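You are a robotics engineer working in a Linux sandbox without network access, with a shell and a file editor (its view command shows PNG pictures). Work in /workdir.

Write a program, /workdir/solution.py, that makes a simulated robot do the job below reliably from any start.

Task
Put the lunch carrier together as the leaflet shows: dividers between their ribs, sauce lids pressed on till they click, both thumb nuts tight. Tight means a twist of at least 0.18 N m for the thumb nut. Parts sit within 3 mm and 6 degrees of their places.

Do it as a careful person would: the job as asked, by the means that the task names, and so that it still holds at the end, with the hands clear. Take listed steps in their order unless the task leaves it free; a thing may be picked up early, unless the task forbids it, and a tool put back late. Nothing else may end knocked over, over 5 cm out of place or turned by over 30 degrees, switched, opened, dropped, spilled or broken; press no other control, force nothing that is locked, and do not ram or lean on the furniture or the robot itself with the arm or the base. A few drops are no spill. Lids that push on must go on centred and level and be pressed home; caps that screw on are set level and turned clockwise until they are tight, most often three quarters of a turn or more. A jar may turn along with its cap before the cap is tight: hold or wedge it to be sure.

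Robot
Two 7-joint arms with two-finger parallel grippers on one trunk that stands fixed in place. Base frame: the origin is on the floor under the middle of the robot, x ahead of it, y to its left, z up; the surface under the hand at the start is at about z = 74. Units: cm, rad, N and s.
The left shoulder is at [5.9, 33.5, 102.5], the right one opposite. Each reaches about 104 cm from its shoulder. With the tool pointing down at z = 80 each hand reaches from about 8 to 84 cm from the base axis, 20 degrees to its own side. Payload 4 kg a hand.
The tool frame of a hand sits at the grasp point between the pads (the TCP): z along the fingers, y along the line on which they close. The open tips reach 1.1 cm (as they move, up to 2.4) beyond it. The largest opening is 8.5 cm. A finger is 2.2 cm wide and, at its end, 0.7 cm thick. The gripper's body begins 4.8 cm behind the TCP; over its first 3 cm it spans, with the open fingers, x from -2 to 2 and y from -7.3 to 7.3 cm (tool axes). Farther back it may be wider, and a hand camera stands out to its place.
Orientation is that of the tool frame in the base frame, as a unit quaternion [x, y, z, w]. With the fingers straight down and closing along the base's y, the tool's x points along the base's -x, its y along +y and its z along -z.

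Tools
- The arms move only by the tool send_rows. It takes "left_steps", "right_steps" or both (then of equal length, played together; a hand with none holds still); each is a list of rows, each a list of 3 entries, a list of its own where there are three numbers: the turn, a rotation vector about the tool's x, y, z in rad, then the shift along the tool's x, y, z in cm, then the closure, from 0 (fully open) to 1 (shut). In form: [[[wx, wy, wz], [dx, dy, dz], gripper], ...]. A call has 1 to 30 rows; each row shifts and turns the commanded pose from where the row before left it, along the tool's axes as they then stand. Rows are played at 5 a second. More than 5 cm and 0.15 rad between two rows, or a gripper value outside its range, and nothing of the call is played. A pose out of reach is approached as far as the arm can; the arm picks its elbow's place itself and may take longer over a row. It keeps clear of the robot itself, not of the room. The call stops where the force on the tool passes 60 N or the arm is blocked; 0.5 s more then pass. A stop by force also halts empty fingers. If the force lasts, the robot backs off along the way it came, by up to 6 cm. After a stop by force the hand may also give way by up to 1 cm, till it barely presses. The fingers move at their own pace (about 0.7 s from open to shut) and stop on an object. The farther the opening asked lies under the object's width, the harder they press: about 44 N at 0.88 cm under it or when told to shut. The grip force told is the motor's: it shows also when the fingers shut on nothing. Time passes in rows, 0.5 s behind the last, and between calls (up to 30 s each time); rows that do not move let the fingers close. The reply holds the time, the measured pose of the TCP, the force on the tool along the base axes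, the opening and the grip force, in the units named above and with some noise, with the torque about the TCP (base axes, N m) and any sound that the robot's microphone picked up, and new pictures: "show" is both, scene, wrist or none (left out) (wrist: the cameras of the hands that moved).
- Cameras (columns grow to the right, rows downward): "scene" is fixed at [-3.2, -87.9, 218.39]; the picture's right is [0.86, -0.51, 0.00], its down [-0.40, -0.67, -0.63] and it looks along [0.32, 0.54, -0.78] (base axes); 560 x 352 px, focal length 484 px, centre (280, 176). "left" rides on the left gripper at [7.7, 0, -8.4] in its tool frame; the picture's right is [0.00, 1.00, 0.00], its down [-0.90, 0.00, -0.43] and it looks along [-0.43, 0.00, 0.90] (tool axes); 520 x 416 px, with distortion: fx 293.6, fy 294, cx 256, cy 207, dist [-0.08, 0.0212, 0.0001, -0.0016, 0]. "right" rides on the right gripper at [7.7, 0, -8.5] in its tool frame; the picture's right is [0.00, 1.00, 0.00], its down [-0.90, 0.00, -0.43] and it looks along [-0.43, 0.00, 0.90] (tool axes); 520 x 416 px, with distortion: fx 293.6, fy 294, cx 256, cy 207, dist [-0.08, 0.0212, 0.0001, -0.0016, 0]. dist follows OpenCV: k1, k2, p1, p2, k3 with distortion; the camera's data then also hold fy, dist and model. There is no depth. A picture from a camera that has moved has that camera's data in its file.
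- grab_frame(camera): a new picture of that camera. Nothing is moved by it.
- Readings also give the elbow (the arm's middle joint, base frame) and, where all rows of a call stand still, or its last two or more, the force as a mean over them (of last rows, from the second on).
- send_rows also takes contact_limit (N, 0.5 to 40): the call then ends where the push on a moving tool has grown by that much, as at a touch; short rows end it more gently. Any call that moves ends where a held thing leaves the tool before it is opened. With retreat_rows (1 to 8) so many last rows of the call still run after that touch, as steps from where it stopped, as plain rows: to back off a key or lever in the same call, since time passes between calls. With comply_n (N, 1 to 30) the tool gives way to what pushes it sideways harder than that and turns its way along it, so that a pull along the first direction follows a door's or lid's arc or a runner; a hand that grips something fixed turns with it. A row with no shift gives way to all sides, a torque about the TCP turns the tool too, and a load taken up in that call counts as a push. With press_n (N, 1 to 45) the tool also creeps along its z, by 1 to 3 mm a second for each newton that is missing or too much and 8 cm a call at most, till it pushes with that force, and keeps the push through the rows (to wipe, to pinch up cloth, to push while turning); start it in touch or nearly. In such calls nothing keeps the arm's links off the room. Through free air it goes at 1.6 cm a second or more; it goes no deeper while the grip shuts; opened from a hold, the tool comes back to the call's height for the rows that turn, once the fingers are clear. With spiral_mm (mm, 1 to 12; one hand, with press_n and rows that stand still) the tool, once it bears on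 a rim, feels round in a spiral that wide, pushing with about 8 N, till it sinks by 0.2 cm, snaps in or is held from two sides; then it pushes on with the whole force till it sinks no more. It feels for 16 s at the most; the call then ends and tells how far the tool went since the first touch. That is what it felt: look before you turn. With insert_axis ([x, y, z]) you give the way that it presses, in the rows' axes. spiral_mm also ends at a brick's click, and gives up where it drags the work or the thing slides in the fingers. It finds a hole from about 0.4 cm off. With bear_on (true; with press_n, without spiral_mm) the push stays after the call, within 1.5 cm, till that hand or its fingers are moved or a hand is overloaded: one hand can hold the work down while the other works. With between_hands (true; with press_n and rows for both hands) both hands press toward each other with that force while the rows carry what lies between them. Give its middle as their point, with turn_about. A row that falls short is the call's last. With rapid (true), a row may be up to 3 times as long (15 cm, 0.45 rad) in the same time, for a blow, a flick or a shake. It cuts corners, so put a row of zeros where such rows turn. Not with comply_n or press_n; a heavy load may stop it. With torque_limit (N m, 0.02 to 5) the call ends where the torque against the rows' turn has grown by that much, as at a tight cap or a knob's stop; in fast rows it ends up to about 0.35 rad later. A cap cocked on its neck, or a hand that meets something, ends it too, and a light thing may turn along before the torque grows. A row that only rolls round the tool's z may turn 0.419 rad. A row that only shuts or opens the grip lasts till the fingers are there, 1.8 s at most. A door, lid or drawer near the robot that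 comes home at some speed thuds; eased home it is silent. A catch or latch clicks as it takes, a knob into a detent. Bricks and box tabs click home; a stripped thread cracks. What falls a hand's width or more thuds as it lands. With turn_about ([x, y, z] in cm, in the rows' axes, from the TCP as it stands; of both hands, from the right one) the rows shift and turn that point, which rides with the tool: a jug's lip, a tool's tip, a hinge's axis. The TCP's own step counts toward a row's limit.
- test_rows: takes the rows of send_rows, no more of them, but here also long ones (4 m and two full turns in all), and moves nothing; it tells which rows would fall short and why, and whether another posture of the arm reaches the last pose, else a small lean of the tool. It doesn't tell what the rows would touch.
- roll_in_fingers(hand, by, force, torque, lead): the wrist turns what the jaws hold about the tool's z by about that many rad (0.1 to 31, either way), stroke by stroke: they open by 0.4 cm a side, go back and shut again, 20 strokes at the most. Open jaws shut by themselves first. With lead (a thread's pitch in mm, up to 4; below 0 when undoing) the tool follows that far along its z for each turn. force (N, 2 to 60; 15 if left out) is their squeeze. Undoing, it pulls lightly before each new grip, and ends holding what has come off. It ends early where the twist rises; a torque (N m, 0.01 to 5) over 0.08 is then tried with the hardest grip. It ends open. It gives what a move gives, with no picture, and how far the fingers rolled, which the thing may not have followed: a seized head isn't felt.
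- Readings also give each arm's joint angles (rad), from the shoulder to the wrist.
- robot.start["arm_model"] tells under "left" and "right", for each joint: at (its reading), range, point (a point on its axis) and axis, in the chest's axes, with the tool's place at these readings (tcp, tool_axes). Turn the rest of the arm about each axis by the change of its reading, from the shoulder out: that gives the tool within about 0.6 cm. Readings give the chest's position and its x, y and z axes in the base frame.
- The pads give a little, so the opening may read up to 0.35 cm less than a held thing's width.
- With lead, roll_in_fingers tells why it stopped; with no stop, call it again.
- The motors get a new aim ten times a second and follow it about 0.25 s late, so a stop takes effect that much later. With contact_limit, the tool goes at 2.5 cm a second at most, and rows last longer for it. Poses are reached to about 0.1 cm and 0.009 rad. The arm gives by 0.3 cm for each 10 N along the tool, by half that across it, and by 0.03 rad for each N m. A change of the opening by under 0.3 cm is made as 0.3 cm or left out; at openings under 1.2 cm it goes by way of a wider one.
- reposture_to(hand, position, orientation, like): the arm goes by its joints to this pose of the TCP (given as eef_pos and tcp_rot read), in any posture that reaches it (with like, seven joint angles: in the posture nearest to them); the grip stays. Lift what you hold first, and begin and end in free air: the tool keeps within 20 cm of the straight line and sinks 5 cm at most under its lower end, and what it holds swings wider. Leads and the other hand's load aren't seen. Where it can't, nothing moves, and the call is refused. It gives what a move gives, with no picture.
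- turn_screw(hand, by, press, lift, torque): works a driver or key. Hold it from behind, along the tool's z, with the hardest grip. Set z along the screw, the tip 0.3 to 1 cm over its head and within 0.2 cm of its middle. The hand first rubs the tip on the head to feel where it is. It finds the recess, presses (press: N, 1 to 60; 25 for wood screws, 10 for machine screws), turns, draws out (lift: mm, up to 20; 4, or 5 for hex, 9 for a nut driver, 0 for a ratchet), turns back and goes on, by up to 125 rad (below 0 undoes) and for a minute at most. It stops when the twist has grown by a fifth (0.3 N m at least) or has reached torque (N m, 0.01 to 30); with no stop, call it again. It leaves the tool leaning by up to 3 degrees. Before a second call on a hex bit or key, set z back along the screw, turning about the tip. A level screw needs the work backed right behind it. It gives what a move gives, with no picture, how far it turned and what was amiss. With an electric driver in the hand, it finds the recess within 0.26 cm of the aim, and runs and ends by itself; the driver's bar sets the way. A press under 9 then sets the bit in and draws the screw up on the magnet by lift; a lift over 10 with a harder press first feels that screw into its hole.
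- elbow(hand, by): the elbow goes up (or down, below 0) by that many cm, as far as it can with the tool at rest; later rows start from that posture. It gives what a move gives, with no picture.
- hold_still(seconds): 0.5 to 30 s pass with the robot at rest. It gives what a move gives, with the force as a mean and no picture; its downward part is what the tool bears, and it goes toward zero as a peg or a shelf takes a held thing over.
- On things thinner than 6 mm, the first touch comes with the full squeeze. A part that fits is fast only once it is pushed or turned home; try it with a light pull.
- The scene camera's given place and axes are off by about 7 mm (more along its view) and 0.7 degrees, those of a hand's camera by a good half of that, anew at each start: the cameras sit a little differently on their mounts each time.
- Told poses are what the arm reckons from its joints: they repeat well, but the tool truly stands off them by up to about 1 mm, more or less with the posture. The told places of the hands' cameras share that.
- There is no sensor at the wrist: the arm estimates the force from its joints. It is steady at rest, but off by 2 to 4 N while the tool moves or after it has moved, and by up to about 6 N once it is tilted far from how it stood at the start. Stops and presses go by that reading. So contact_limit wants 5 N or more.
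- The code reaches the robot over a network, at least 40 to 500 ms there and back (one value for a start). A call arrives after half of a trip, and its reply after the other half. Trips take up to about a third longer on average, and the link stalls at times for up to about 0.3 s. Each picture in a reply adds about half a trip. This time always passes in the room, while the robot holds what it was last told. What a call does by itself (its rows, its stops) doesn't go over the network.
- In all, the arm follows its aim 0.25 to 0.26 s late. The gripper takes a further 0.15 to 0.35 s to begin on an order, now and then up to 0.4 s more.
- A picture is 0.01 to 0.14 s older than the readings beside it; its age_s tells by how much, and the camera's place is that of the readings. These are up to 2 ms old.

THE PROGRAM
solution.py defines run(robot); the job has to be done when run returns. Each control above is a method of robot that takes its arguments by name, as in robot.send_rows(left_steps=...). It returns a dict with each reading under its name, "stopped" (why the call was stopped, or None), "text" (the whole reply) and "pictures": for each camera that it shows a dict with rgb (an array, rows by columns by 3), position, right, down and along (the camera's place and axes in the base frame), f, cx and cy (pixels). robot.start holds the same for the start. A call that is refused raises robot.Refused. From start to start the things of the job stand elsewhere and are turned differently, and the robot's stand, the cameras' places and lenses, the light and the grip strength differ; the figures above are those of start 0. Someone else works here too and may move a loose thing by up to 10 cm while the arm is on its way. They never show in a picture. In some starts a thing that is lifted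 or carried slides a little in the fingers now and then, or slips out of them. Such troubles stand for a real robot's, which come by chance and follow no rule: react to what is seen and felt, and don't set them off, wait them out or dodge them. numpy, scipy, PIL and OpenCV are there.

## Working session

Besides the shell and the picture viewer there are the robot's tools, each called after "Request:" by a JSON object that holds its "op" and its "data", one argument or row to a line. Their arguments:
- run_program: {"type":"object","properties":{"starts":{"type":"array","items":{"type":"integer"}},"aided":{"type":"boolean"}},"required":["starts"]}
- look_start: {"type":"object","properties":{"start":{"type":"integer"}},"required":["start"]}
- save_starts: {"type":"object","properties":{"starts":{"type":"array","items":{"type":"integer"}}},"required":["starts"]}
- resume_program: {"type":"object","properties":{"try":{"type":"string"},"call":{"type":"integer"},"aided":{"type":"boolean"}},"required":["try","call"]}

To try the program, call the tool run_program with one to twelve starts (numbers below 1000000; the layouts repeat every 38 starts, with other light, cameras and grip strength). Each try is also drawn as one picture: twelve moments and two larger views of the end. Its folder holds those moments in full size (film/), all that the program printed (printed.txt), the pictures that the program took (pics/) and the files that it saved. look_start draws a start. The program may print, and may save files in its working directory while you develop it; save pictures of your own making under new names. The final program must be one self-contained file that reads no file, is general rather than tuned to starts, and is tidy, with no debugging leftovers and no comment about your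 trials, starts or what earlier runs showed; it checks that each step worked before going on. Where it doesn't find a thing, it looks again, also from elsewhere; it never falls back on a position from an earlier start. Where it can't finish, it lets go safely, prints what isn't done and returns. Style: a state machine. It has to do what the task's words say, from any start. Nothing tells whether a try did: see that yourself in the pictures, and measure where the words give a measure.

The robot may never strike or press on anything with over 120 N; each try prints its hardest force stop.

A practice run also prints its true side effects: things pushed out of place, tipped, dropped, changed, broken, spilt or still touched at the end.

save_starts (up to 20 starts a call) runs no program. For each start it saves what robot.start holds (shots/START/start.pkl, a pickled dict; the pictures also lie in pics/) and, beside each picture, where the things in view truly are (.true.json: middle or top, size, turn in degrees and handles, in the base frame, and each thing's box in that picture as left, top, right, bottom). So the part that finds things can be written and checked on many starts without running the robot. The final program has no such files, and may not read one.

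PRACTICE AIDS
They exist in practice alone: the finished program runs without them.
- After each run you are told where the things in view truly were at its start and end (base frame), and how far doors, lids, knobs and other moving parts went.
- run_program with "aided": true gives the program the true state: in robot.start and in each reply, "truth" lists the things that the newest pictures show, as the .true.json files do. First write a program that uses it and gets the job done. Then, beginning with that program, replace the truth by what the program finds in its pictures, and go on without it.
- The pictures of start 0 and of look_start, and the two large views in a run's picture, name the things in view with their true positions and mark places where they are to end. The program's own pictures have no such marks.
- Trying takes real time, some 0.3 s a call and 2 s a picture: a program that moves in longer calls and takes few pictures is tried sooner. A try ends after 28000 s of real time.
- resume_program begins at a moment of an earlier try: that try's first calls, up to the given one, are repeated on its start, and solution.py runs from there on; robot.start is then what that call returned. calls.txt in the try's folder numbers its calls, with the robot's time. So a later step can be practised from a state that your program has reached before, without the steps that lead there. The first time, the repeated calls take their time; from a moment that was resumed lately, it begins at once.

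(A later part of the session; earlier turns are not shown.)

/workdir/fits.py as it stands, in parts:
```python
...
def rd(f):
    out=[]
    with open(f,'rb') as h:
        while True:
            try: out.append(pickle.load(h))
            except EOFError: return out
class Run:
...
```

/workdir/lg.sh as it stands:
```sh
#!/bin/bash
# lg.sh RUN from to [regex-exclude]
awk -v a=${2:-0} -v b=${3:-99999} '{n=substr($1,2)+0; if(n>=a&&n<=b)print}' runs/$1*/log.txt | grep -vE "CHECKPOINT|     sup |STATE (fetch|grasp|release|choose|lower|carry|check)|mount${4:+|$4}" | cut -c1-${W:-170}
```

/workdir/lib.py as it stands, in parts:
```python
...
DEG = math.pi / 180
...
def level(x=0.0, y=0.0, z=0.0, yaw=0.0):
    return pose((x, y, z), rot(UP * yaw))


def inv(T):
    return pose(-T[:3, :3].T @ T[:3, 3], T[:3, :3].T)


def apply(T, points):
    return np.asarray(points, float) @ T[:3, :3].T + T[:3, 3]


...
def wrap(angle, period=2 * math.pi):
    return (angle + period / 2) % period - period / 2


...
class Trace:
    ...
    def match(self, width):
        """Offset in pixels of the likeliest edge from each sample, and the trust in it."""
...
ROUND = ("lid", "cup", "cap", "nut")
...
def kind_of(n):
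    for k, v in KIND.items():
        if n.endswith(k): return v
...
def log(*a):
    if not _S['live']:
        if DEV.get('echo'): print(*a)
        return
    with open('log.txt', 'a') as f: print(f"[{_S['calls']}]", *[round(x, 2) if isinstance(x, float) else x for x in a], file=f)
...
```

View /workdir/v/m.png

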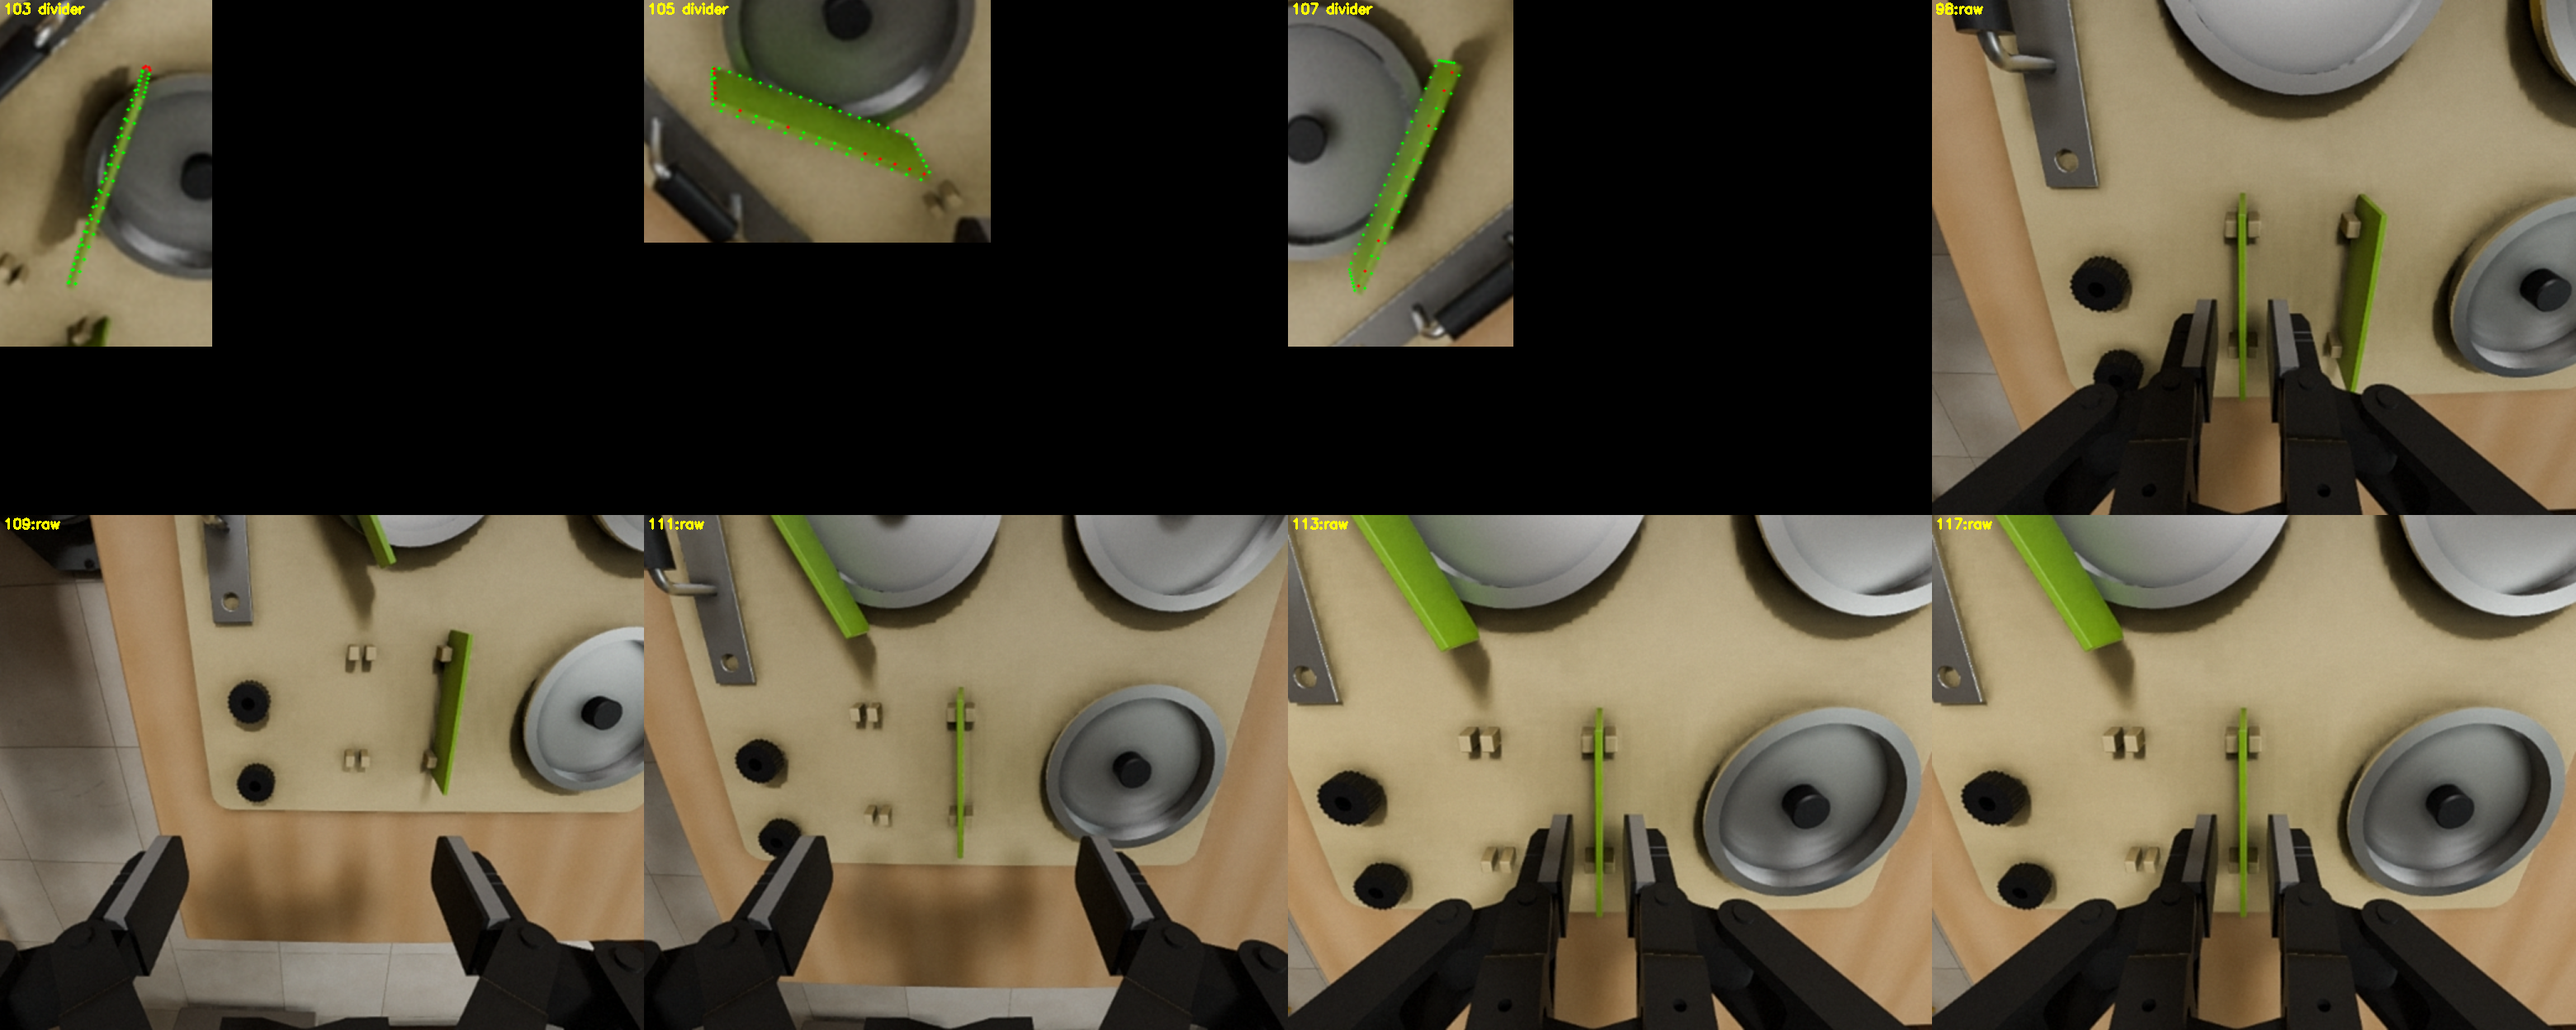

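```bash
cd /workdir && export OMP_NUM_THREADS=1; grep -E "located|SETBACK" runs/016_start35/log.txt | cut -c1-120; c=$(grep -E "located.*cap" runs/016_start35/log.txt | head -1 | sed 's/\[\([0-9]*\)\].*/\1/'); CROP=300 COLS=3 ALL=1 python fits.py 016_start35 $c:cap; cp v/m.png v/m1.png;  CROP=300 COLS=3 ALL=1 python fits.py 024_start16 392:cap 410:cap; python - <<'E'
import cv2,numpy as np
from fits import *
a,b=cv2.imread('v/m1.png'),cv2.imread('v/m.png'); w=max(a.shape[1],b.shape[1])
cv2.imwrite('v/m.png',np.vstack([np.pad(x,((0,0),(0,w-x.shape[1]),(0,0))) for x in (a,b)]))
for n in ('016_start35','024_start16'):
    r=Run(n); last=None
    for c in sorted(r.bycall):
        t=[x for x in r.bycall[c]['truth'] or [] if 'orange sauce lid' in x['name']]
        if t and t[0]['centre']!=last: last=t[0]['centre']; print(c,{k:v for k,v in t[0].items() if 'box' not in k and k!='name'})
E
```

```text
[235] SETBACK it slipped out of the fingers
[243]   located lid 77.24,-15.68,74.74 yaw -3.0 tilt 0.5 0.66
[402] SETBACK it slipped out of the fingers
[410]   located orange cap 55.88,32.82,76.30 yaw 3.0 tilt 177.1 0.69
[410] SETBACK there is no way to take the orange cap there
[419]   located orange cap 55.93,32.84,76.23 yaw -3.1 tilt 174.5 0.66
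[419] SETBACK there is no way to take the orange cap there
[428]   located orange cap 55.93,32.84,76.25 yaw -3.2 tilt 173.6 0.67
[428] SETBACK there is no way to take the orange cap there
[437]   located orange cap 55.91,32.83,76.21 yaw -0.1 tilt 174.0 0.67
[437] SETBACK there is no way to take the orange cap there
[446]   located orange cap 55.94,32.84,76.25 yaw -3.1 tilt 174.4 0.68
[446] SETBACK there is no way to take the orange cap there
[455]   located orange cap 55.94,32.85,76.26 yaw -3.2 tilt 173.5 0.67
[455] SETBACK there is no way to take the orange cap there
[464]   located orange cap 55.94,32.84,76.25 yaw -0.1 tilt 174.2 0.68
[464] SETBACK there is no way to take the orange cap there
10 {'centre': [55.0, 43.6, 75.4], 'size': [4.2, 4.2, 1.2], 'yaw': -180.0, 'tilt': 0, 'foot_top_z': [74.8, 76.0]}
401 {'centre': [55.0, 43.6, 78.9], 'size': [4.2, 4.2, 1.2], 'yaw': -180.0, 'tilt': 0, 'foot_top_z': [78.3, 79.5]}
406 {'centre': [55.9, 32.8, 75.4], 'size': [4.2, 4.2, 1.2], 'yaw': -47.0, 'tilt': 0, 'foot_top_z': [74.8, 76.0]}
10 {'centre': [50.7, 33.0, 75.4], 'size': [4.2, 4.2, 1.2], 'yaw': 180.0, 'tilt': 0, 'foot_top_z': [74.8, 76.0]}
383 {'centre': [50.7, 32.9, 78.9], 'size': [4.2, 4.2, 1.2], 'yaw': -180.0, 'tilt': 0, 'foot_top_z': [78.3, 79.5]}
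388 {'centre': [51.6, 29.1, 75.4], 'size': [4.2, 4.2, 1.2], 'yaw': -144.0, 'tilt': 0, 'foot_top_z': [74.8, 76.0]}
421 {'centre': [51.6, 29.1, 78.9], 'size': [4.2, 4.2, 1.2], 'yaw': -143.0, 'tilt': 1, 'foot_top_z': [78.3, 79.6]}
423 {'centre': [52.0, 19.5, 96.3], 'size': [4.2, 4.2, 1.2], 'yaw': -57.0, 'tilt': 0, 'foot_top_z': [95.7, 96.9]}
425 {'centre': [50.7, 9.8, 90.5], 'size': [4.2, 4.2, 1.2], 'yaw': -56.0, 'tilt': 0, 'foot_top_z': [89.9, 91.1]}
439 {'centre': [50.6, 9.8, 89.2], 'size': [4.2, 4.2, 1.2], 'yaw': -56.0, 'tilt': 0, 'foot_top_z': [88.6, 89.8]}
529 {'centre': [50.7, 9.8, 89.2], 'size': [4.2, 4.2, 1.2], 'yaw': -57.0, 'tilt': 0, 'foot_top_z': [88.6, 89.8]}
567 {'centre': [50.5, 10.0, 89.2], 'size': [4.2, 4.2, 1.2], 'yaw': -57.0, 'tilt': 0, 'foot_top_z': [88.6, 89.8]}
608 {'centre': [49.9, 11.8, 89.2], 'size': [4.2, 4.2, 1.2], 'yaw': -67.0, 'tilt': 0, 'foot_top_z': [88.6, 89.9]}
610 {'centre': [50.0, 12.4, 89.2], 'size': [4.2, 4.2, 1.2], 'yaw': -75.0, 'tilt': 0, 'foot_top_z': [88.6, 89.9]}
612 {'centre': [49.9, 12.9, 89.3], 'size': [4.2, 4.2, 1.2], 'yaw': -79.0, 'tilt': 0, 'foot_top_z': [88.6, 89.9]}
614 {'centre': [49.9, 13.4, 89.2], 'size': [4.2, 4.2, 1.2], 'yaw': -81.0, 'tilt': 1, 'foot_top_z': [88.6, 89.9]}
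616 {'centre': [49.9, 13.7, 89.2], 'size': [4.2, 4.2, 1.2], 'yaw': -87.0, 'tilt': 0, 'foot_top_z': [88.6, 89.9]}
618 {'centre': [49.9, 13.8, 89.2], 'size': [4.2, 4.2, 1.2], 'yaw': -83.0, 'tilt': 0, 'foot_top_z': [88.6, 89.9]}
620 {'centre': [49.9, 13.9, 89.3], 'size': [4.2, 4.2, 1.2], 'yaw': -81.0, 'tilt': 0, 'foot_top_z': [88.6, 89.9]}
622 {'centre': [49.9, 13.8, 89.3], 'size': [4.2, 4.2, 1.2], 'yaw': -81.0, 'tilt': 0, 'foot_top_z': [88.6, 89.9]}
649 {'centre': [49.9, 13.9, 89.2], 'size': [4.2, 4.2, 1.2], 'yaw': -81.0, 'tilt': 0, 'foot_top_z': [88.6, 89.8]}
```

View /workdir/v/m.png

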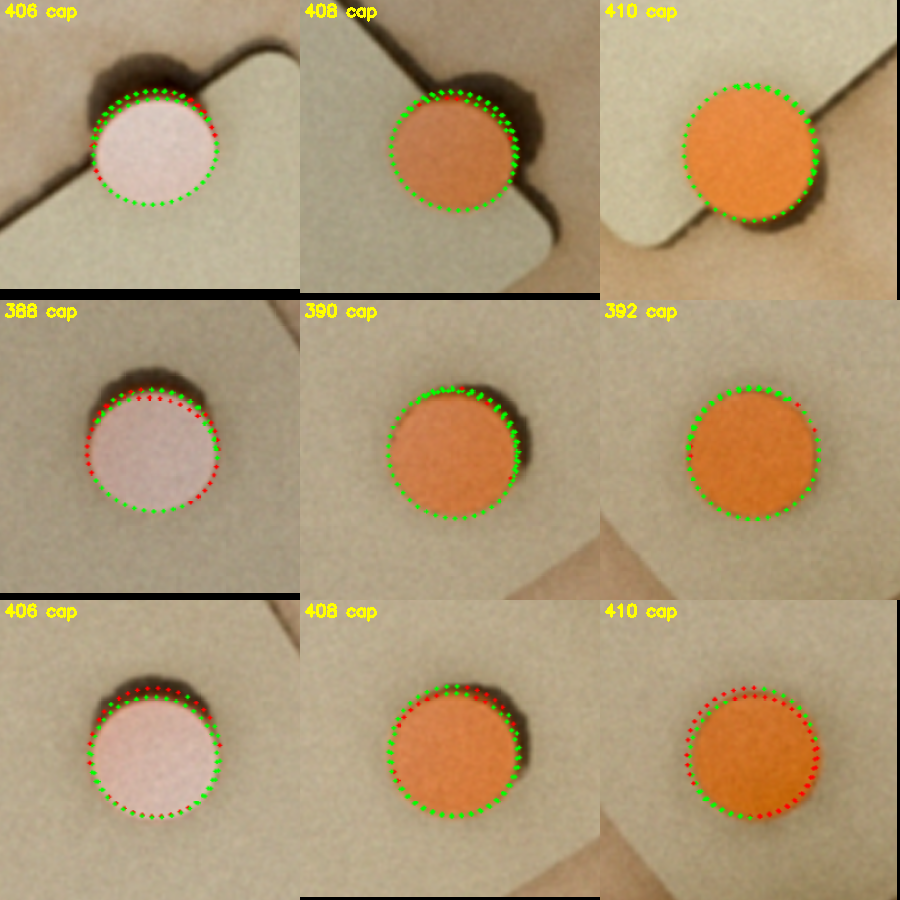

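```bash
cd /workdir && export OMP_NUM_THREADS=1
cat > tr.py <<'E'
from fits import *
r=Run(sys.argv[1]); last=None
for c in sorted(r.bycall):
    if c<int(sys.argv[3]): continue
    t=[(x['centre'],x['yaw'],x['tilt']) for x in r.bycall[c]['truth'] or [] if sys.argv[2] in x['name']]
    if t and t!=last: last=t; print(c,*t)
E
python tr.py 024_start16 frame 520; W=150 ./lg.sh 024_start16 565 630 "held|last"; awk '{n=substr($1,2)+0; if(n>=598&&n<=612)print}' runs/024_start16/moves.txt | cut -c1-170
```

```text
529 ([52.2, 8.0, 83.8], -45.0, 0)
567 ([52.1, 8.1, 83.8], -46.0, 0)
608 ([51.5, 9.9, 83.8], -51.0, 0)
610 ([51.5, 10.5, 83.8], -52.0, 0)
612 ([51.4, 11.0, 83.8], -53.0, 0)
614 ([51.3, 11.4, 83.8], -54.0, 0)
616 ([51.3, 11.7, 83.8], -54.0, 0)
618 ([51.2, 11.8, 83.8], -55.0, 0)
620 ([51.3, 11.8, 83.8], -55.0, 0)
649 ([51.3, 11.8, 83.8], -54.0, 0)
[570]   refit nut 47.48,12.86,92.22 yaw 134.4 tilt 0.1 moved [-0.19  0.13 -0.02] sup 0.37 108 [0.05 0.04 0.06]
[570]   refit frame 52.02,8.12,74.00 yaw 133.8 tilt 0.2 moved [-0.19  0.12 -0.02] sup 0.46 115 [0.04 0.04 0.13]
[570]   rel [0.01 0.04 0.  ] tilt 0.13 yaw 0.0
[570] STATE steady nut 1306.4
[574]   refit frame 52.07,8.13,74.01 yaw 133.7 tilt 0.1 moved [0.04 0.01 0.01] sup 0.59 65 [0.08 0.05 0.06]
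[574]   brace 1.89 47.14,13.54,94.32 yaw -60.0 tilt 35.0
[581]   on nut left 2.56 [ 0.  -1.5  1. ]
[582]   on nut right 2.4 [ 2.9 -0.4 -1.6]
[582] STATE tighten None 1334.0
[585]   stroke 100.04 -0.02 [-0.14  0.59 -0.05] [ 3.6  0.8 -0.4] 2.4  False
[588]   stroke 99.99 -0.05 [0.02 0.47 0.05] [ 2.8 -0.3 -0.4] 2.56  False
[591]   stroke 100.32 -0.04 [ 0.01  0.59 -0.05] [ 3.2 -0.8 -0.9] 2.59  False
[594]   stroke 100.17 0.06 [ 0.06  0.54 -0.03] [ 2.5 -0.3 -0.6] 2.56  False
[597]   stroke 47.84 -0.1 [-0.07  0.48  0.  ] [ 2.  -0.1  0.3] 2.43  True
[600]   twist 0.39 
[604] STATE steady None 1394.4
[610]   refit frame 51.74,8.70,74.04 yaw 134.5 tilt 0.1 moved [-0.33  0.57  0.03] sup 0.18 41 [0.11 0.11 0.11]
[610]   rods [0.17121247699842362, 0.1459767607122127]
[610] SETBACK the carrier has moved
[610] STATE recover None 1411.6
[610] STATE steady None 1411.6
[614]   refit frame 52.24,8.56,74.01 yaw 134.3 tilt 0.1 moved [0.17 0.43 0.  ] sup 0.05 43 [0.13 0.14 0.13]
[614]   rods [0.023903590386085995, 0.05321893629030604]
[614] SETBACK the carrier has moved
[614] STATE recover None 1419.4
[614] STATE steady None 1419.4
[618]   refit frame 51.98,8.57,74.01 yaw 134.1 tilt 0.1 moved [-0.09  0.43 -0.  ] sup 0.03 25 [0.32 0.27 0.15]
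[618]   rods [0.025106356115378193, 0.0]
[618]   carrier 51.37,11.83,74.01 yaw 124.7 tilt 0.1
[618] SETBACK the carrier has moved
[618] STATE recover None 1427.2
[618] STATE steady None 1427.2
[622]   refit frame 51.31,11.84,74.02 yaw 125.2 tilt 0.1 moved [-0.07  0.01  0.01] sup 0.7 59 [0.08 0.06 0.06]
[622]   brace 3.08 55.68,5.88,94.27 yaw 135.0 tilt 35.0
[629]   on nut right 2.48 [ 2.9  1.4 -0.7]
[630]   on nut left 2.56 [-0.5  1.4  0.9]
[630] STATE tighten None 1454.2
[598] send_rows right 7 {} [56.56, 3.29, 94.99] F [2.1, 0.5, -0.5] T [-0.19, 0.3, 0.01] gap 3.44 0.0  | 
[599] send_rows right 2 {} [56.56, 3.27, 95.01] F [1.9, -0.8, -0.5] T [-0.22, 0.35, -0.02] gap 2.4 29.5  | 
[600] send_rows right 3 {} [56.55, 3.22, 94.99] F [1.3, -2.8, -0.3] T [-0.11, 0.49, 0.4] gap 2.43 30.2  | 
[601] send_rows right 2 {} [56.6, 3.3, 94.95] F [2.2, -0.4, -0.7] T [-0.07, 0.34, -0.03] gap 4.45 0.1  | 
[602] send_rows right 6 {} [56.52, 3.27, 101.01] F [2.2, 0.1, -0.2] T [-0.18, 0.47, -0.14] gap 4.45 0.0  | 
[603] send_rows left 2 {} [47.2, 13.6, 94.44] F [0.3, -0.3, 0.3] T [-0.12, 0.04, -0.21] gap 4.45 0.0  | 
[604] send_rows left 6 {} [47.18, 13.62, 100.49] F [0.5, -1.5, -0.1] T [0.11, 0.09, -0.25] gap 4.45 0.1  | 
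[605] send_rows right 20 {} [39.85, -45.97, 105.86] F [2.5, -0.3, -1.4] T [-0.01, 0.6, 0.05] gap 4.45 0.0  | 
[606] send_rows left 30 {} [46.72, 7.98, 104.52] F [-0.1, -0.4, 0.2] T [0.11, -0.1, -0.04] gap 8.51 0.1  | 
[607] send_rows left 1 {} [46.82, 7.96, 104.56] F [-0.7, -0.8, 0.0] T [0.18, -0.14, -0.03] gap 8.51 0.0  | 
[608] send_rows left 1 {'show': 'wrist'} [46.81, 7.95, 104.57] F [-0.7, -0.9, -0.1] T [0.2, -0.13, -0.03] gap 8.51 0.0  | 
[609] send_rows left 9 {} [47.47, 12.93, 100.98] F [-0.6, 0.4, 1.0] T [-0.07, -0.01, 0.0] gap 8.51 0.1  | 
[610] send_rows left 1 {'show': 'wrist'} [47.47, 12.92, 101.03] F [-0.8, 0.4, 1.0] T [-0.07, -0.04, -0.01] gap 8.51 0.0  | 
[611] send_rows left 9 {} [46.74, 7.83, 104.58] F [-0.7, -0.5, 1.4] T [0.06, -0.07, -0.02] gap 8.51 0.1  | 
[612] send_rows left 1 {'show': 'wrist'} [46.73, 7.87, 104.58] F [-0.9, -0.5, 1.5] T [0.07, -0.09, -0.02] gap 8.51 0.0  | 
```

```bash
cd /workdir && export OMP_NUM_THREADS=1; cat > tr2.py <<'E'
from fits import *
import re
for d in sorted(glob.glob(f'runs/{sys.argv[1]}_start*')):
    r=Run(d[5:]); r.d=d; ev=[]
    for l in open(d+'/log.txt'):
        m=re.match(r'\[(\d+)\] (STATE (screw|tighten|finish)|  twist|  stroke|SETBACK)',l)
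        if m: ev.append((int(m[1]), {'STATE screw':'SCREW','STATE tighten':'TIGHTEN','STATE finish':'END','SETBACK':'!'}.get(m[2]) or ('t'+l.split()[2] if 'twist' in l else 's%.0f'%float(l.split()[2]))))
    if not any(e[1]=='SCREW' for e in ev): continue
    c0=min(c for c,e in ev if e=='SCREW'); last=None
    for m in rd(d+'/views.pk'):
        if m['call']<c0-4: continue
        t=[(*x['centre'][:2],x['yaw']) for x in m['truth'] or [] if 'frame' in x['name']]
        if t and (last is None or np.hypot(t[0][0]-last[0],t[0][1]-last[1])>.25 or abs(t[0][2]-last[2])>1): last=t[0]; ev.append((m['call'],'(%.1f,%.1f,%d)'%last))
    print(d[9:],' '.join(e for c,e in sorted(ev,key=lambda e:e[0]) if c>=c0-4))
E
python tr2.py 024
```

```text
start12 SCREW (53.1,6.9,-45) SCREW TIGHTEN s72 t-0.03 t-0.12 t0.03 t0.01 t0.03 t-0.05 t-0.01 t-0.03 s36 s100 s100 s26 t0.03 t0.05 t0.05 t0.12 t0.09 t0.19 t0.18 t0.48 (52.9,6.9,-48) TIGHTEN s100 s65 t0.61 TIGHTEN s15 t0.14 t-0.05 t0.35 END
start13 (56.9,1.9,-45) SCREW SCREW (56.7,1.9,-47) TIGHTEN s100 s100 s100 s77 t0.44 (56.4,2.4,-51) TIGHTEN s100 s89 t0.86 TIGHTEN s9 t0.37 END
start16 (52.2,8.0,-45) SCREW SCREW TIGHTEN s100 s100 s100 s100 s48 t0.39 (51.5,9.9,-51) ! (51.5,10.5,-52) (51.4,11.0,-53) ! (51.3,11.4,-54) (51.3,11.7,-54) ! TIGHTEN s100 s100 s51 t0.31 TIGHTEN s46 t0.41 END
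start17 SCREW (50.4,11.3,-49) SCREW (50.0,11.3,-52) TIGHTEN s100 s101 s97 t0.11 t0.32 ! ! ! ! ! TIGHTEN s100 s100 s100 s100 s84 t0.51 (50.0,11.4,-54) TIGHTEN s7 t0.23 t0.5 END
start19 SCREW ! (52.1,8.1,-44) SCREW ! SCREW ! SCREW ! SCREW (51.9,8.1,-46) SCREW TIGHTEN s100 s100 s100 s100 s100 s59 t0.08 t0.05 t0.38 TIGHTEN s100 s100 s5 t0.31 (52.0,8.1,-48) TIGHTEN s15 t-0.03 t-0.1 t0.12 t0.44 END
start21 (53.1,7.1,-45) SCREW SCREW (52.9,7.2,-47) TIGHTEN s100 s100 s100 s47 t0.27 t0.28 t0.2 t0.26 t0.08 t0.2 t0.14 t-0.11 s35 s1 t0.3 t0.39 TIGHTEN s100 s84 t0.36 (52.8,7.3,-49) TIGHTEN s3 t0.09 t0.16 t0.07 t0.04 t-0.05 t0.08 t0.0 t-0.05 s35 s1 t0.47 END
start23 SCREW (53.8,2.1,134) SCREW TIGHTEN s100 s100 s100 s81 t0.33 (53.5,3.4,130) ! (53.4,3.7,129) ! TIGHTEN s100 s100 s44 t0.31 (53.4,3.8,127) TIGHTEN s12 t0.25 t0.29 t0.22 t0.16 t0.08 t0.05 t-0.04 t0.26 s35 s35 t0.25 t0.19 t0.16 t0.14 t0.13 t0.06 t-0.08 t0.31 END
start24 SCREW (56.5,10.2,-89) ! ! SCREW (56.4,10.4,-91) TIGHTEN s38 t-0.06 t-0.01 t-0.18 t-0.13 t-0.07 t0.0 t0.11 t0.06 s35 s100 s100 s9 t0.07 t0.29 t0.49 TIGHTEN s100 s100 s100 s100 s24 t0.09 t0.04 t0.07 t0.05 t0.35 (56.1,10.6,-93) TIGHTEN s20 t0.1 t0.15 t0.37 END
start25 (58.0,0.1,-45) SCREW (58.3,0.2,-44) ! ! ! ! ! ! ! !
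start28 SCREW (52.2,8.0,134) SCREW (51.9,8.1,134) TIGHTEN s100 s100 s100 s42 t0.56 (51.8,8.4,131) TIGHTEN s100 s88 t0.35 TIGHTEN s1 t0.48 END
start9 SCREW (53.9,-0.8,-45) SCREW ! ! ! TIGHTEN s100 s100 s94 t-0.05 t0.19 t-0.07 t0.1 t0.16 t0.1 t0.24 t0.06 s35 s11 t-0.13 t-0.01 t0.04 t0.1 t0.02 t0.36 (53.3,0.4,-48) ! (53.1,0.8,-48) (52.8,1.5,-49) ! (52.4,2.2,-51) ! (52.2,2.5,-51) (52.1,2.9,-51) ! ! TIGHTEN s100 s100 s10 t0.03 t0.19 t0.51 TIGHTEN s25 t0.3 END
```

```bash
cd /workdir && export OMP_NUM_THREADS=1; cat > ver.py <<'E'
"""last seen true place of each part relative to the frame"""
from fits import *
for d in sorted(glob.glob(f'runs/{sys.argv[1]}_start*')):
    seen={}
    for m in rd(d+'/views.pk'):
        T=m['truth'] or []; fr=[x for x in T if 'frame' in x['name']]
        if not fr: continue
        F=level(*fr[0]['centre'][:2],74,fr[0]['yaw']*DEG)
        for x in T:
            k=kind_of(x['name'])
            if not k or k=='frame': continue
            p=apply(inv(F),x['centre'])
            if np.hypot(*p[:2])>8: continue
            nom={'pot':[(0,0,3.23+i*5.77) for i in range(3)],'lid':[(0,0,5.42+i*5.77) for i in range(3)],'divider':[(0,0,2.53+i*5.77) for i in range(2)],'cup':[(s*2.4,0,13.7) for s in(1,-1)],'cap':[(s*2.4,0,15.12) for s in(1,-1)],'bar':[(0,0,20.15)],'nut':[(s*6.6,0,18.92) for s in(1,-1)]}[k]
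            e=p-np.array(nom); i=np.linalg.norm(e,axis=1).argmin()
            if np.linalg.norm(e[i])<1.5: seen[k,i]=(np.hypot(*e[i][:2]),e[i][2],x['tilt'],0 if k in ROUND else abs(wrap((x['yaw']-fr[0]['yaw'])*DEG,math.pi))/DEG)
    print(d[9:],len(seen),' '.join(f"{k}{i}:{a:.2f}/{z:+.1f}"+(f"/t{t}" if t>1 else '')+(f"/y{y:.0f}" if y>2.5 else '') for (k,i),(a,z,t,y) in seen.items() if a>.17 or abs(z)>.12 or t>1 or y>2.5))
E
python ver.py 024; W=150 ./lg.sh 024_start25 488 564 "last" | head -40; grep -h "     sup" runs/024_start25/log.txt | tail -22 | tr '\n' ' '
```

```text
start12 15 divider0:0.22/+0.1 divider1:0.22/-0.0 lid1:0.20/+0.0
start13 15 divider0:0.20/+0.1
start16 15 divider1:0.22/-0.0
start17 15 
start19 15 cup0:0.19/+0.0 cap0:0.19/+0.1
start21 15 
start23 15 lid2:0.20/-0.1
start24 15 lid1:0.20/+0.0 cup0:0.20/+0.0 cap0:0.27/+0.1 lid2:0.20/-0.1
start25 14 cup0:0.24/+0.0 cap0:0.24/-0.0 lid2:0.22/-0.1
start27 6 
start28 15 lid1:0.20/+0.0
start9 15 
[492]   refit nut 63.01,-4.46,92.13 yaw 134.9 tilt 0.1 moved [ 0.36  0.17 -0.03] sup 0.53 108 [0.05 0.04 0.04]
[492]   refit frame 58.59,0.39,73.96 yaw 132.3 tilt 0.1 moved [0.56 0.4  0.02] sup 0.64 49 [0.14 0.09 0.07]
[492]   rel [ 0.01  0.   -0.05] tilt 0.11 yaw 0.0
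[492] ==  nut right 3.88 0.00,0.00,2.84 yaw -75.0 tilt 0.0 to 54.13,5.29,92.18 yaw 132.3 tilt 0.0
[494]   refit nut 54.70,-40.30,74.67 yaw -0.0 tilt 3.6 moved [-0.06  0.05  0.03] sup 0.46 54 [0.09 0.05 0.22]
[496]   refit nut 54.70,-40.30,74.73 yaw 0.0 tilt 2.9 moved [ 0.01 -0.01  0.06] sup 0.51 108 [0.05 0.05 0.07]
[500]   at grasp [-0.   -0.03 -0.01] gap 2.52 39.0
[502]   held nut [0. 0. 0.] [0. 0. 0.] 2.52
[504] SETBACK it has moved in the fingers
[504] STATE recover nut 1129.3
[508] SETBACK it has moved in the fingers
[508] STATE recover nut 1134.5
[512] SETBACK it has moved in the fingers
[512] STATE recover nut 1139.7
[516] SETBACK it has moved in the fingers
[516] STATE recover nut 1145.1
[520]   held nut [0. 0. 0.] [0. 0. 0.] 2.48
[522]   set down 0.72 [-1.5  0.9  2.1]
[529]   refit nut 58.09,-15.97,74.76 yaw 45.2 tilt 0.4 moved [ 0.06 -0.02  0.04] sup 0.27 108 [0.06 0.05 0.08]
[529] SETBACK it is not where it was put
[529] STATE recover nut 1169.5
[531] STATE search nut 1173.1
[537]   at seat? 58.08,-15.98,74.74 yaw -3.0 tilt 1.6 0.58
[537]   rel [0.09 0.03 0.74] tilt 1.62 yaw 0.0
[537] ==  nut right 4.14 0.00,0.00,2.84 yaw -60.0 tilt 0.0 to 54.13,5.29,92.18 yaw 132.3 tilt 0.0
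[540]   refit nut 58.01,-15.97,74.84 yaw -3.0 tilt 1.4 moved [-0.07  0.01  0.1 ] sup 0.44 54 [0.1  0.06 0.24]
[542]   refit nut 58.05,-15.94,74.78 yaw -3.0 tilt 0.3 moved [ 0.04  0.03 -0.06] sup 0.51 108 [0.05 0.05 0.07]
[546]   at grasp [-0.06  0.05 -0.03] gap 2.48 38.5
[548]   held nut [0. 0. 0.] [0. 0. 0.] 2.48
[550] SETBACK it has moved in the fingers
[550] STATE recover nut 1220.3
[554] SETBACK it has moved in the fingers
[554] STATE recover nut 1225.7
[558] SETBACK it has moved in the fingers
[558] STATE give_up nut 1231.0
[564] END real 2332.96 cpu 91.03
[378]      sup 0.72 0.72 73 74 [381]      sup 0.68 0.68 74 74 [383]      sup 0.65 0.61 72 74 [413]      sup 0.47 0.48 73 73 [415]      sup 0.44 0.44 74 74 [417]      sup 0.39 0.4 74 74 [439]      sup 0.61 0.58 57 57 [441]      sup 0.54 0.54 57 57 [443]      sup 0.45 0.44 58 59 [466]      sup 0.2 0.26 38 38 [468]      sup 0.38 0.41 38 38 [470]      sup 0.32 0.38 38 38 [502]      sup 0.29 0.37 38 38 [504]      sup 0.19 0.06 37 39 [508]      sup 0.17 0.05 37 38 [512]      sup 0.19 0.07 37 40 [516]      sup 0.18 0.07 37 40 [520]      sup 0.27 0.26 37 37 [548]      sup 0.3 0.31 37 37 [550]      sup 0.15 0.04 37 41 [554]      sup 0.18 0.04 36 38 [558]      sup 0.15 0.06 37 37 
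```

```bash
cd /workdir && export OMP_NUM_THREADS=1; CROP=330 COLS=5 ALL=1 python fits.py 024_start25 466:nut 468:nut 502:nut 504:nut 550:nut 529:nut 496:nut; W=150 ./lg.sh 024_start19 455 600 "last|refit nut" | grep -vE "stroke|twist|STATE" | head -50
```

```text
[455]   refit bar 52.21,8.16,91.73 yaw 136.0 tilt 0.7 moved [0.08 0.05 0.09] sup 0.63 217 [0.02 0.01 0.04]
[455]   refit frame 52.22,8.08,74.02 yaw -44.6 tilt 0.2 moved [ 0.02 -0.02  0.04] sup 0.52 151 [0.04 0.04 0.06]
[455]   rel [-0.01  0.05 -0.08] tilt 0.66 yaw 0.62
[455] ==  nut right 3.56 0.00,0.00,2.84 yaw -75.0 tilt 0.0 to 47.46,12.75,92.24 yaw -44.6 tilt 0.0
[464]   at grasp [ 0.04 -0.04  0.01] gap 2.47 28.9
[466]   held nut [0. 0. 0.] [0. 0. 0.] 2.47
[468]   held nut [-0.02  0.   -0.03] [-0.04 -0.48  0.  ] 2.47
[468]   refit frame 52.20,8.08,73.99 yaw -45.1 tilt 0.0 moved [-0.03 -0.   -0.03] sup 0.51 61 [0.06 0.05 0.09]
[470]   held nut [ 0. -0. -0.] [ 0.04 -0.    0.  ] 2.47
[470]   refit frame 52.17,8.10,73.96 yaw -44.8 tilt 0.2 moved [-0.03  0.02 -0.03] sup 0.46 128 [0.04 0.04 0.09]
[475]   settled [ 0.05 -0.02  1.68] [ 0.11  0.46 -0.4 ] [-0.3  0.1 -0.2]
[477]   on rod 1.45 [-0.5 -0.4  1.8]
[477] SETBACK it does not go on
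[481]   held nut [-0.02  0.01 -0.02] [0.05 0.06 0.  ] 2.39
[481]   refit frame 52.16,8.08,73.96 yaw -45.1 tilt 0.2 moved [-0.   -0.02 -0.  ] sup 0.5 61 [0.06 0.05 0.09]
[483]   held nut [ 0.15 -0.   -0.19] [ 0.05 -0.13  0.  ] 2.39
[483]   refit frame 52.17,8.11,73.97 yaw -44.6 tilt 0.1 moved [0.01 0.02 0.01] sup 0.51 131 [0.04 0.04 0.09]
[487]   settled [-0.01  0.01  1.65] [-0.07  0.01  0.25] [0.2 0.9 0.5]
[488]   on rod 1.64 [-0.2  0.3  1. ]
[488] SETBACK it does not go on
[492]   held nut [-0.01  0.   -0.  ] [-0.03 -0.14 -0.  ] 2.39
[492]   refit frame 52.20,8.10,73.97 yaw -44.6 tilt 0.1 moved [ 0.03 -0.01 -0.  ] sup 0.49 61 [0.06 0.05 0.08]
[494]   held nut [ 0.   -0.01 -0.  ] [ 0.08 -0.03  0.  ] 2.39
[494]   refit frame 52.20,8.12,73.96 yaw -44.6 tilt 0.1 moved [-0.    0.02 -0.01] sup 0.5 131 [0.04 0.04 0.08]
[495]   settled [0.02 0.02 1.69] [ 0.11  0.16 -0.25] [ 0.6 -0.3  0.3]
[496]   on rod 1.69 [ 0.6 -0.3  0.7]
[496] SETBACK it does not go on
[500]   held nut [ 0.  0. -0.] [-0.02 -0.   -0.  ] 2.39
[500]   refit frame 52.19,8.10,73.96 yaw -44.7 tilt 0.2 moved [-0.01 -0.02 -0.  ] sup 0.55 60 [0.06 0.05 0.08]
[502]   held nut [-0.   -0.    0.01] [0.03 0.09 0.  ] 2.39
[502]   refit frame 52.18,8.09,73.97 yaw -44.7 tilt 0.2 moved [-0. -0.  0.] sup 0.51 132 [0.04 0.04 0.08]
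[504]   settled [0.02 0.01 1.67] [-0.22 -0.1  -0.17] [ 0.1 -0.2 -0.6]
[505]   on rod 1.67 [-0.5  0.  -0.7]
[505] SETBACK it does not go on
[509]   held nut [0.   0.01 0.  ] [-0.06 -0.1  -0.  ] 2.39
[511]   set down 1.04 [-0.7  1.1  0.4]
[518]   rel [ 0.12 -0.15  0.8 ] tilt 0.8 yaw 0.0
[518] ==  nut right 3.72 0.00,0.00,2.84 yaw -75.0 tilt 0.0 to 47.43,12.77,92.19 yaw -44.7 tilt 0.0
[531]   at grasp [ 0.02 -0.03  0.01] gap 2.55 28.8
[533]   held nut [0. 0. 0.] [0. 0. 0.] 2.55
[535]   held nut [ 0.    0.02 -0.03] [-0.13 -0.5   0.  ] 2.55
[535]   refit frame 52.21,8.09,73.96 yaw -44.7 tilt 0.1 moved [ 0.03 -0.01 -0.  ] sup 0.51 60 [0.06 0.05 0.09]
[537]   held nut [ 0.01 -0.01 -0.  ] [ 0.02  0.06 -0.  ] 2.55
[537]   refit frame 52.19,8.11,73.93 yaw -44.5 tilt 0.1 moved [-0.02  0.02 -0.03] sup 0.49 127 [0.04 0.04 0.1 ]
[542]   settled [0.   0.02 1.72] [0.02 0.34 0.4 ] [ 0.8  2.1 -2. ]
[544]   on rod 0.73 [-0.2  0.5  0.5]
[555]   run down 20 0.16 [-0.9  1.6  0.8]
[562]   refit frame 51.95,8.10,73.91 yaw -46.2 tilt 0.1 moved [-0.25 -0.01 -0.03] sup 0.51 120 [0.04 0.04 0.13]
[562]   rel [-0.02 -0.01  0.07] tilt 0.48 yaw 0.0
[562] ==  nut right 4.44 0.00,0.00,2.84 yaw -90.0 tilt 0.0 to 56.48,3.34,92.13 yaw -46.2 tilt 0.0
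```

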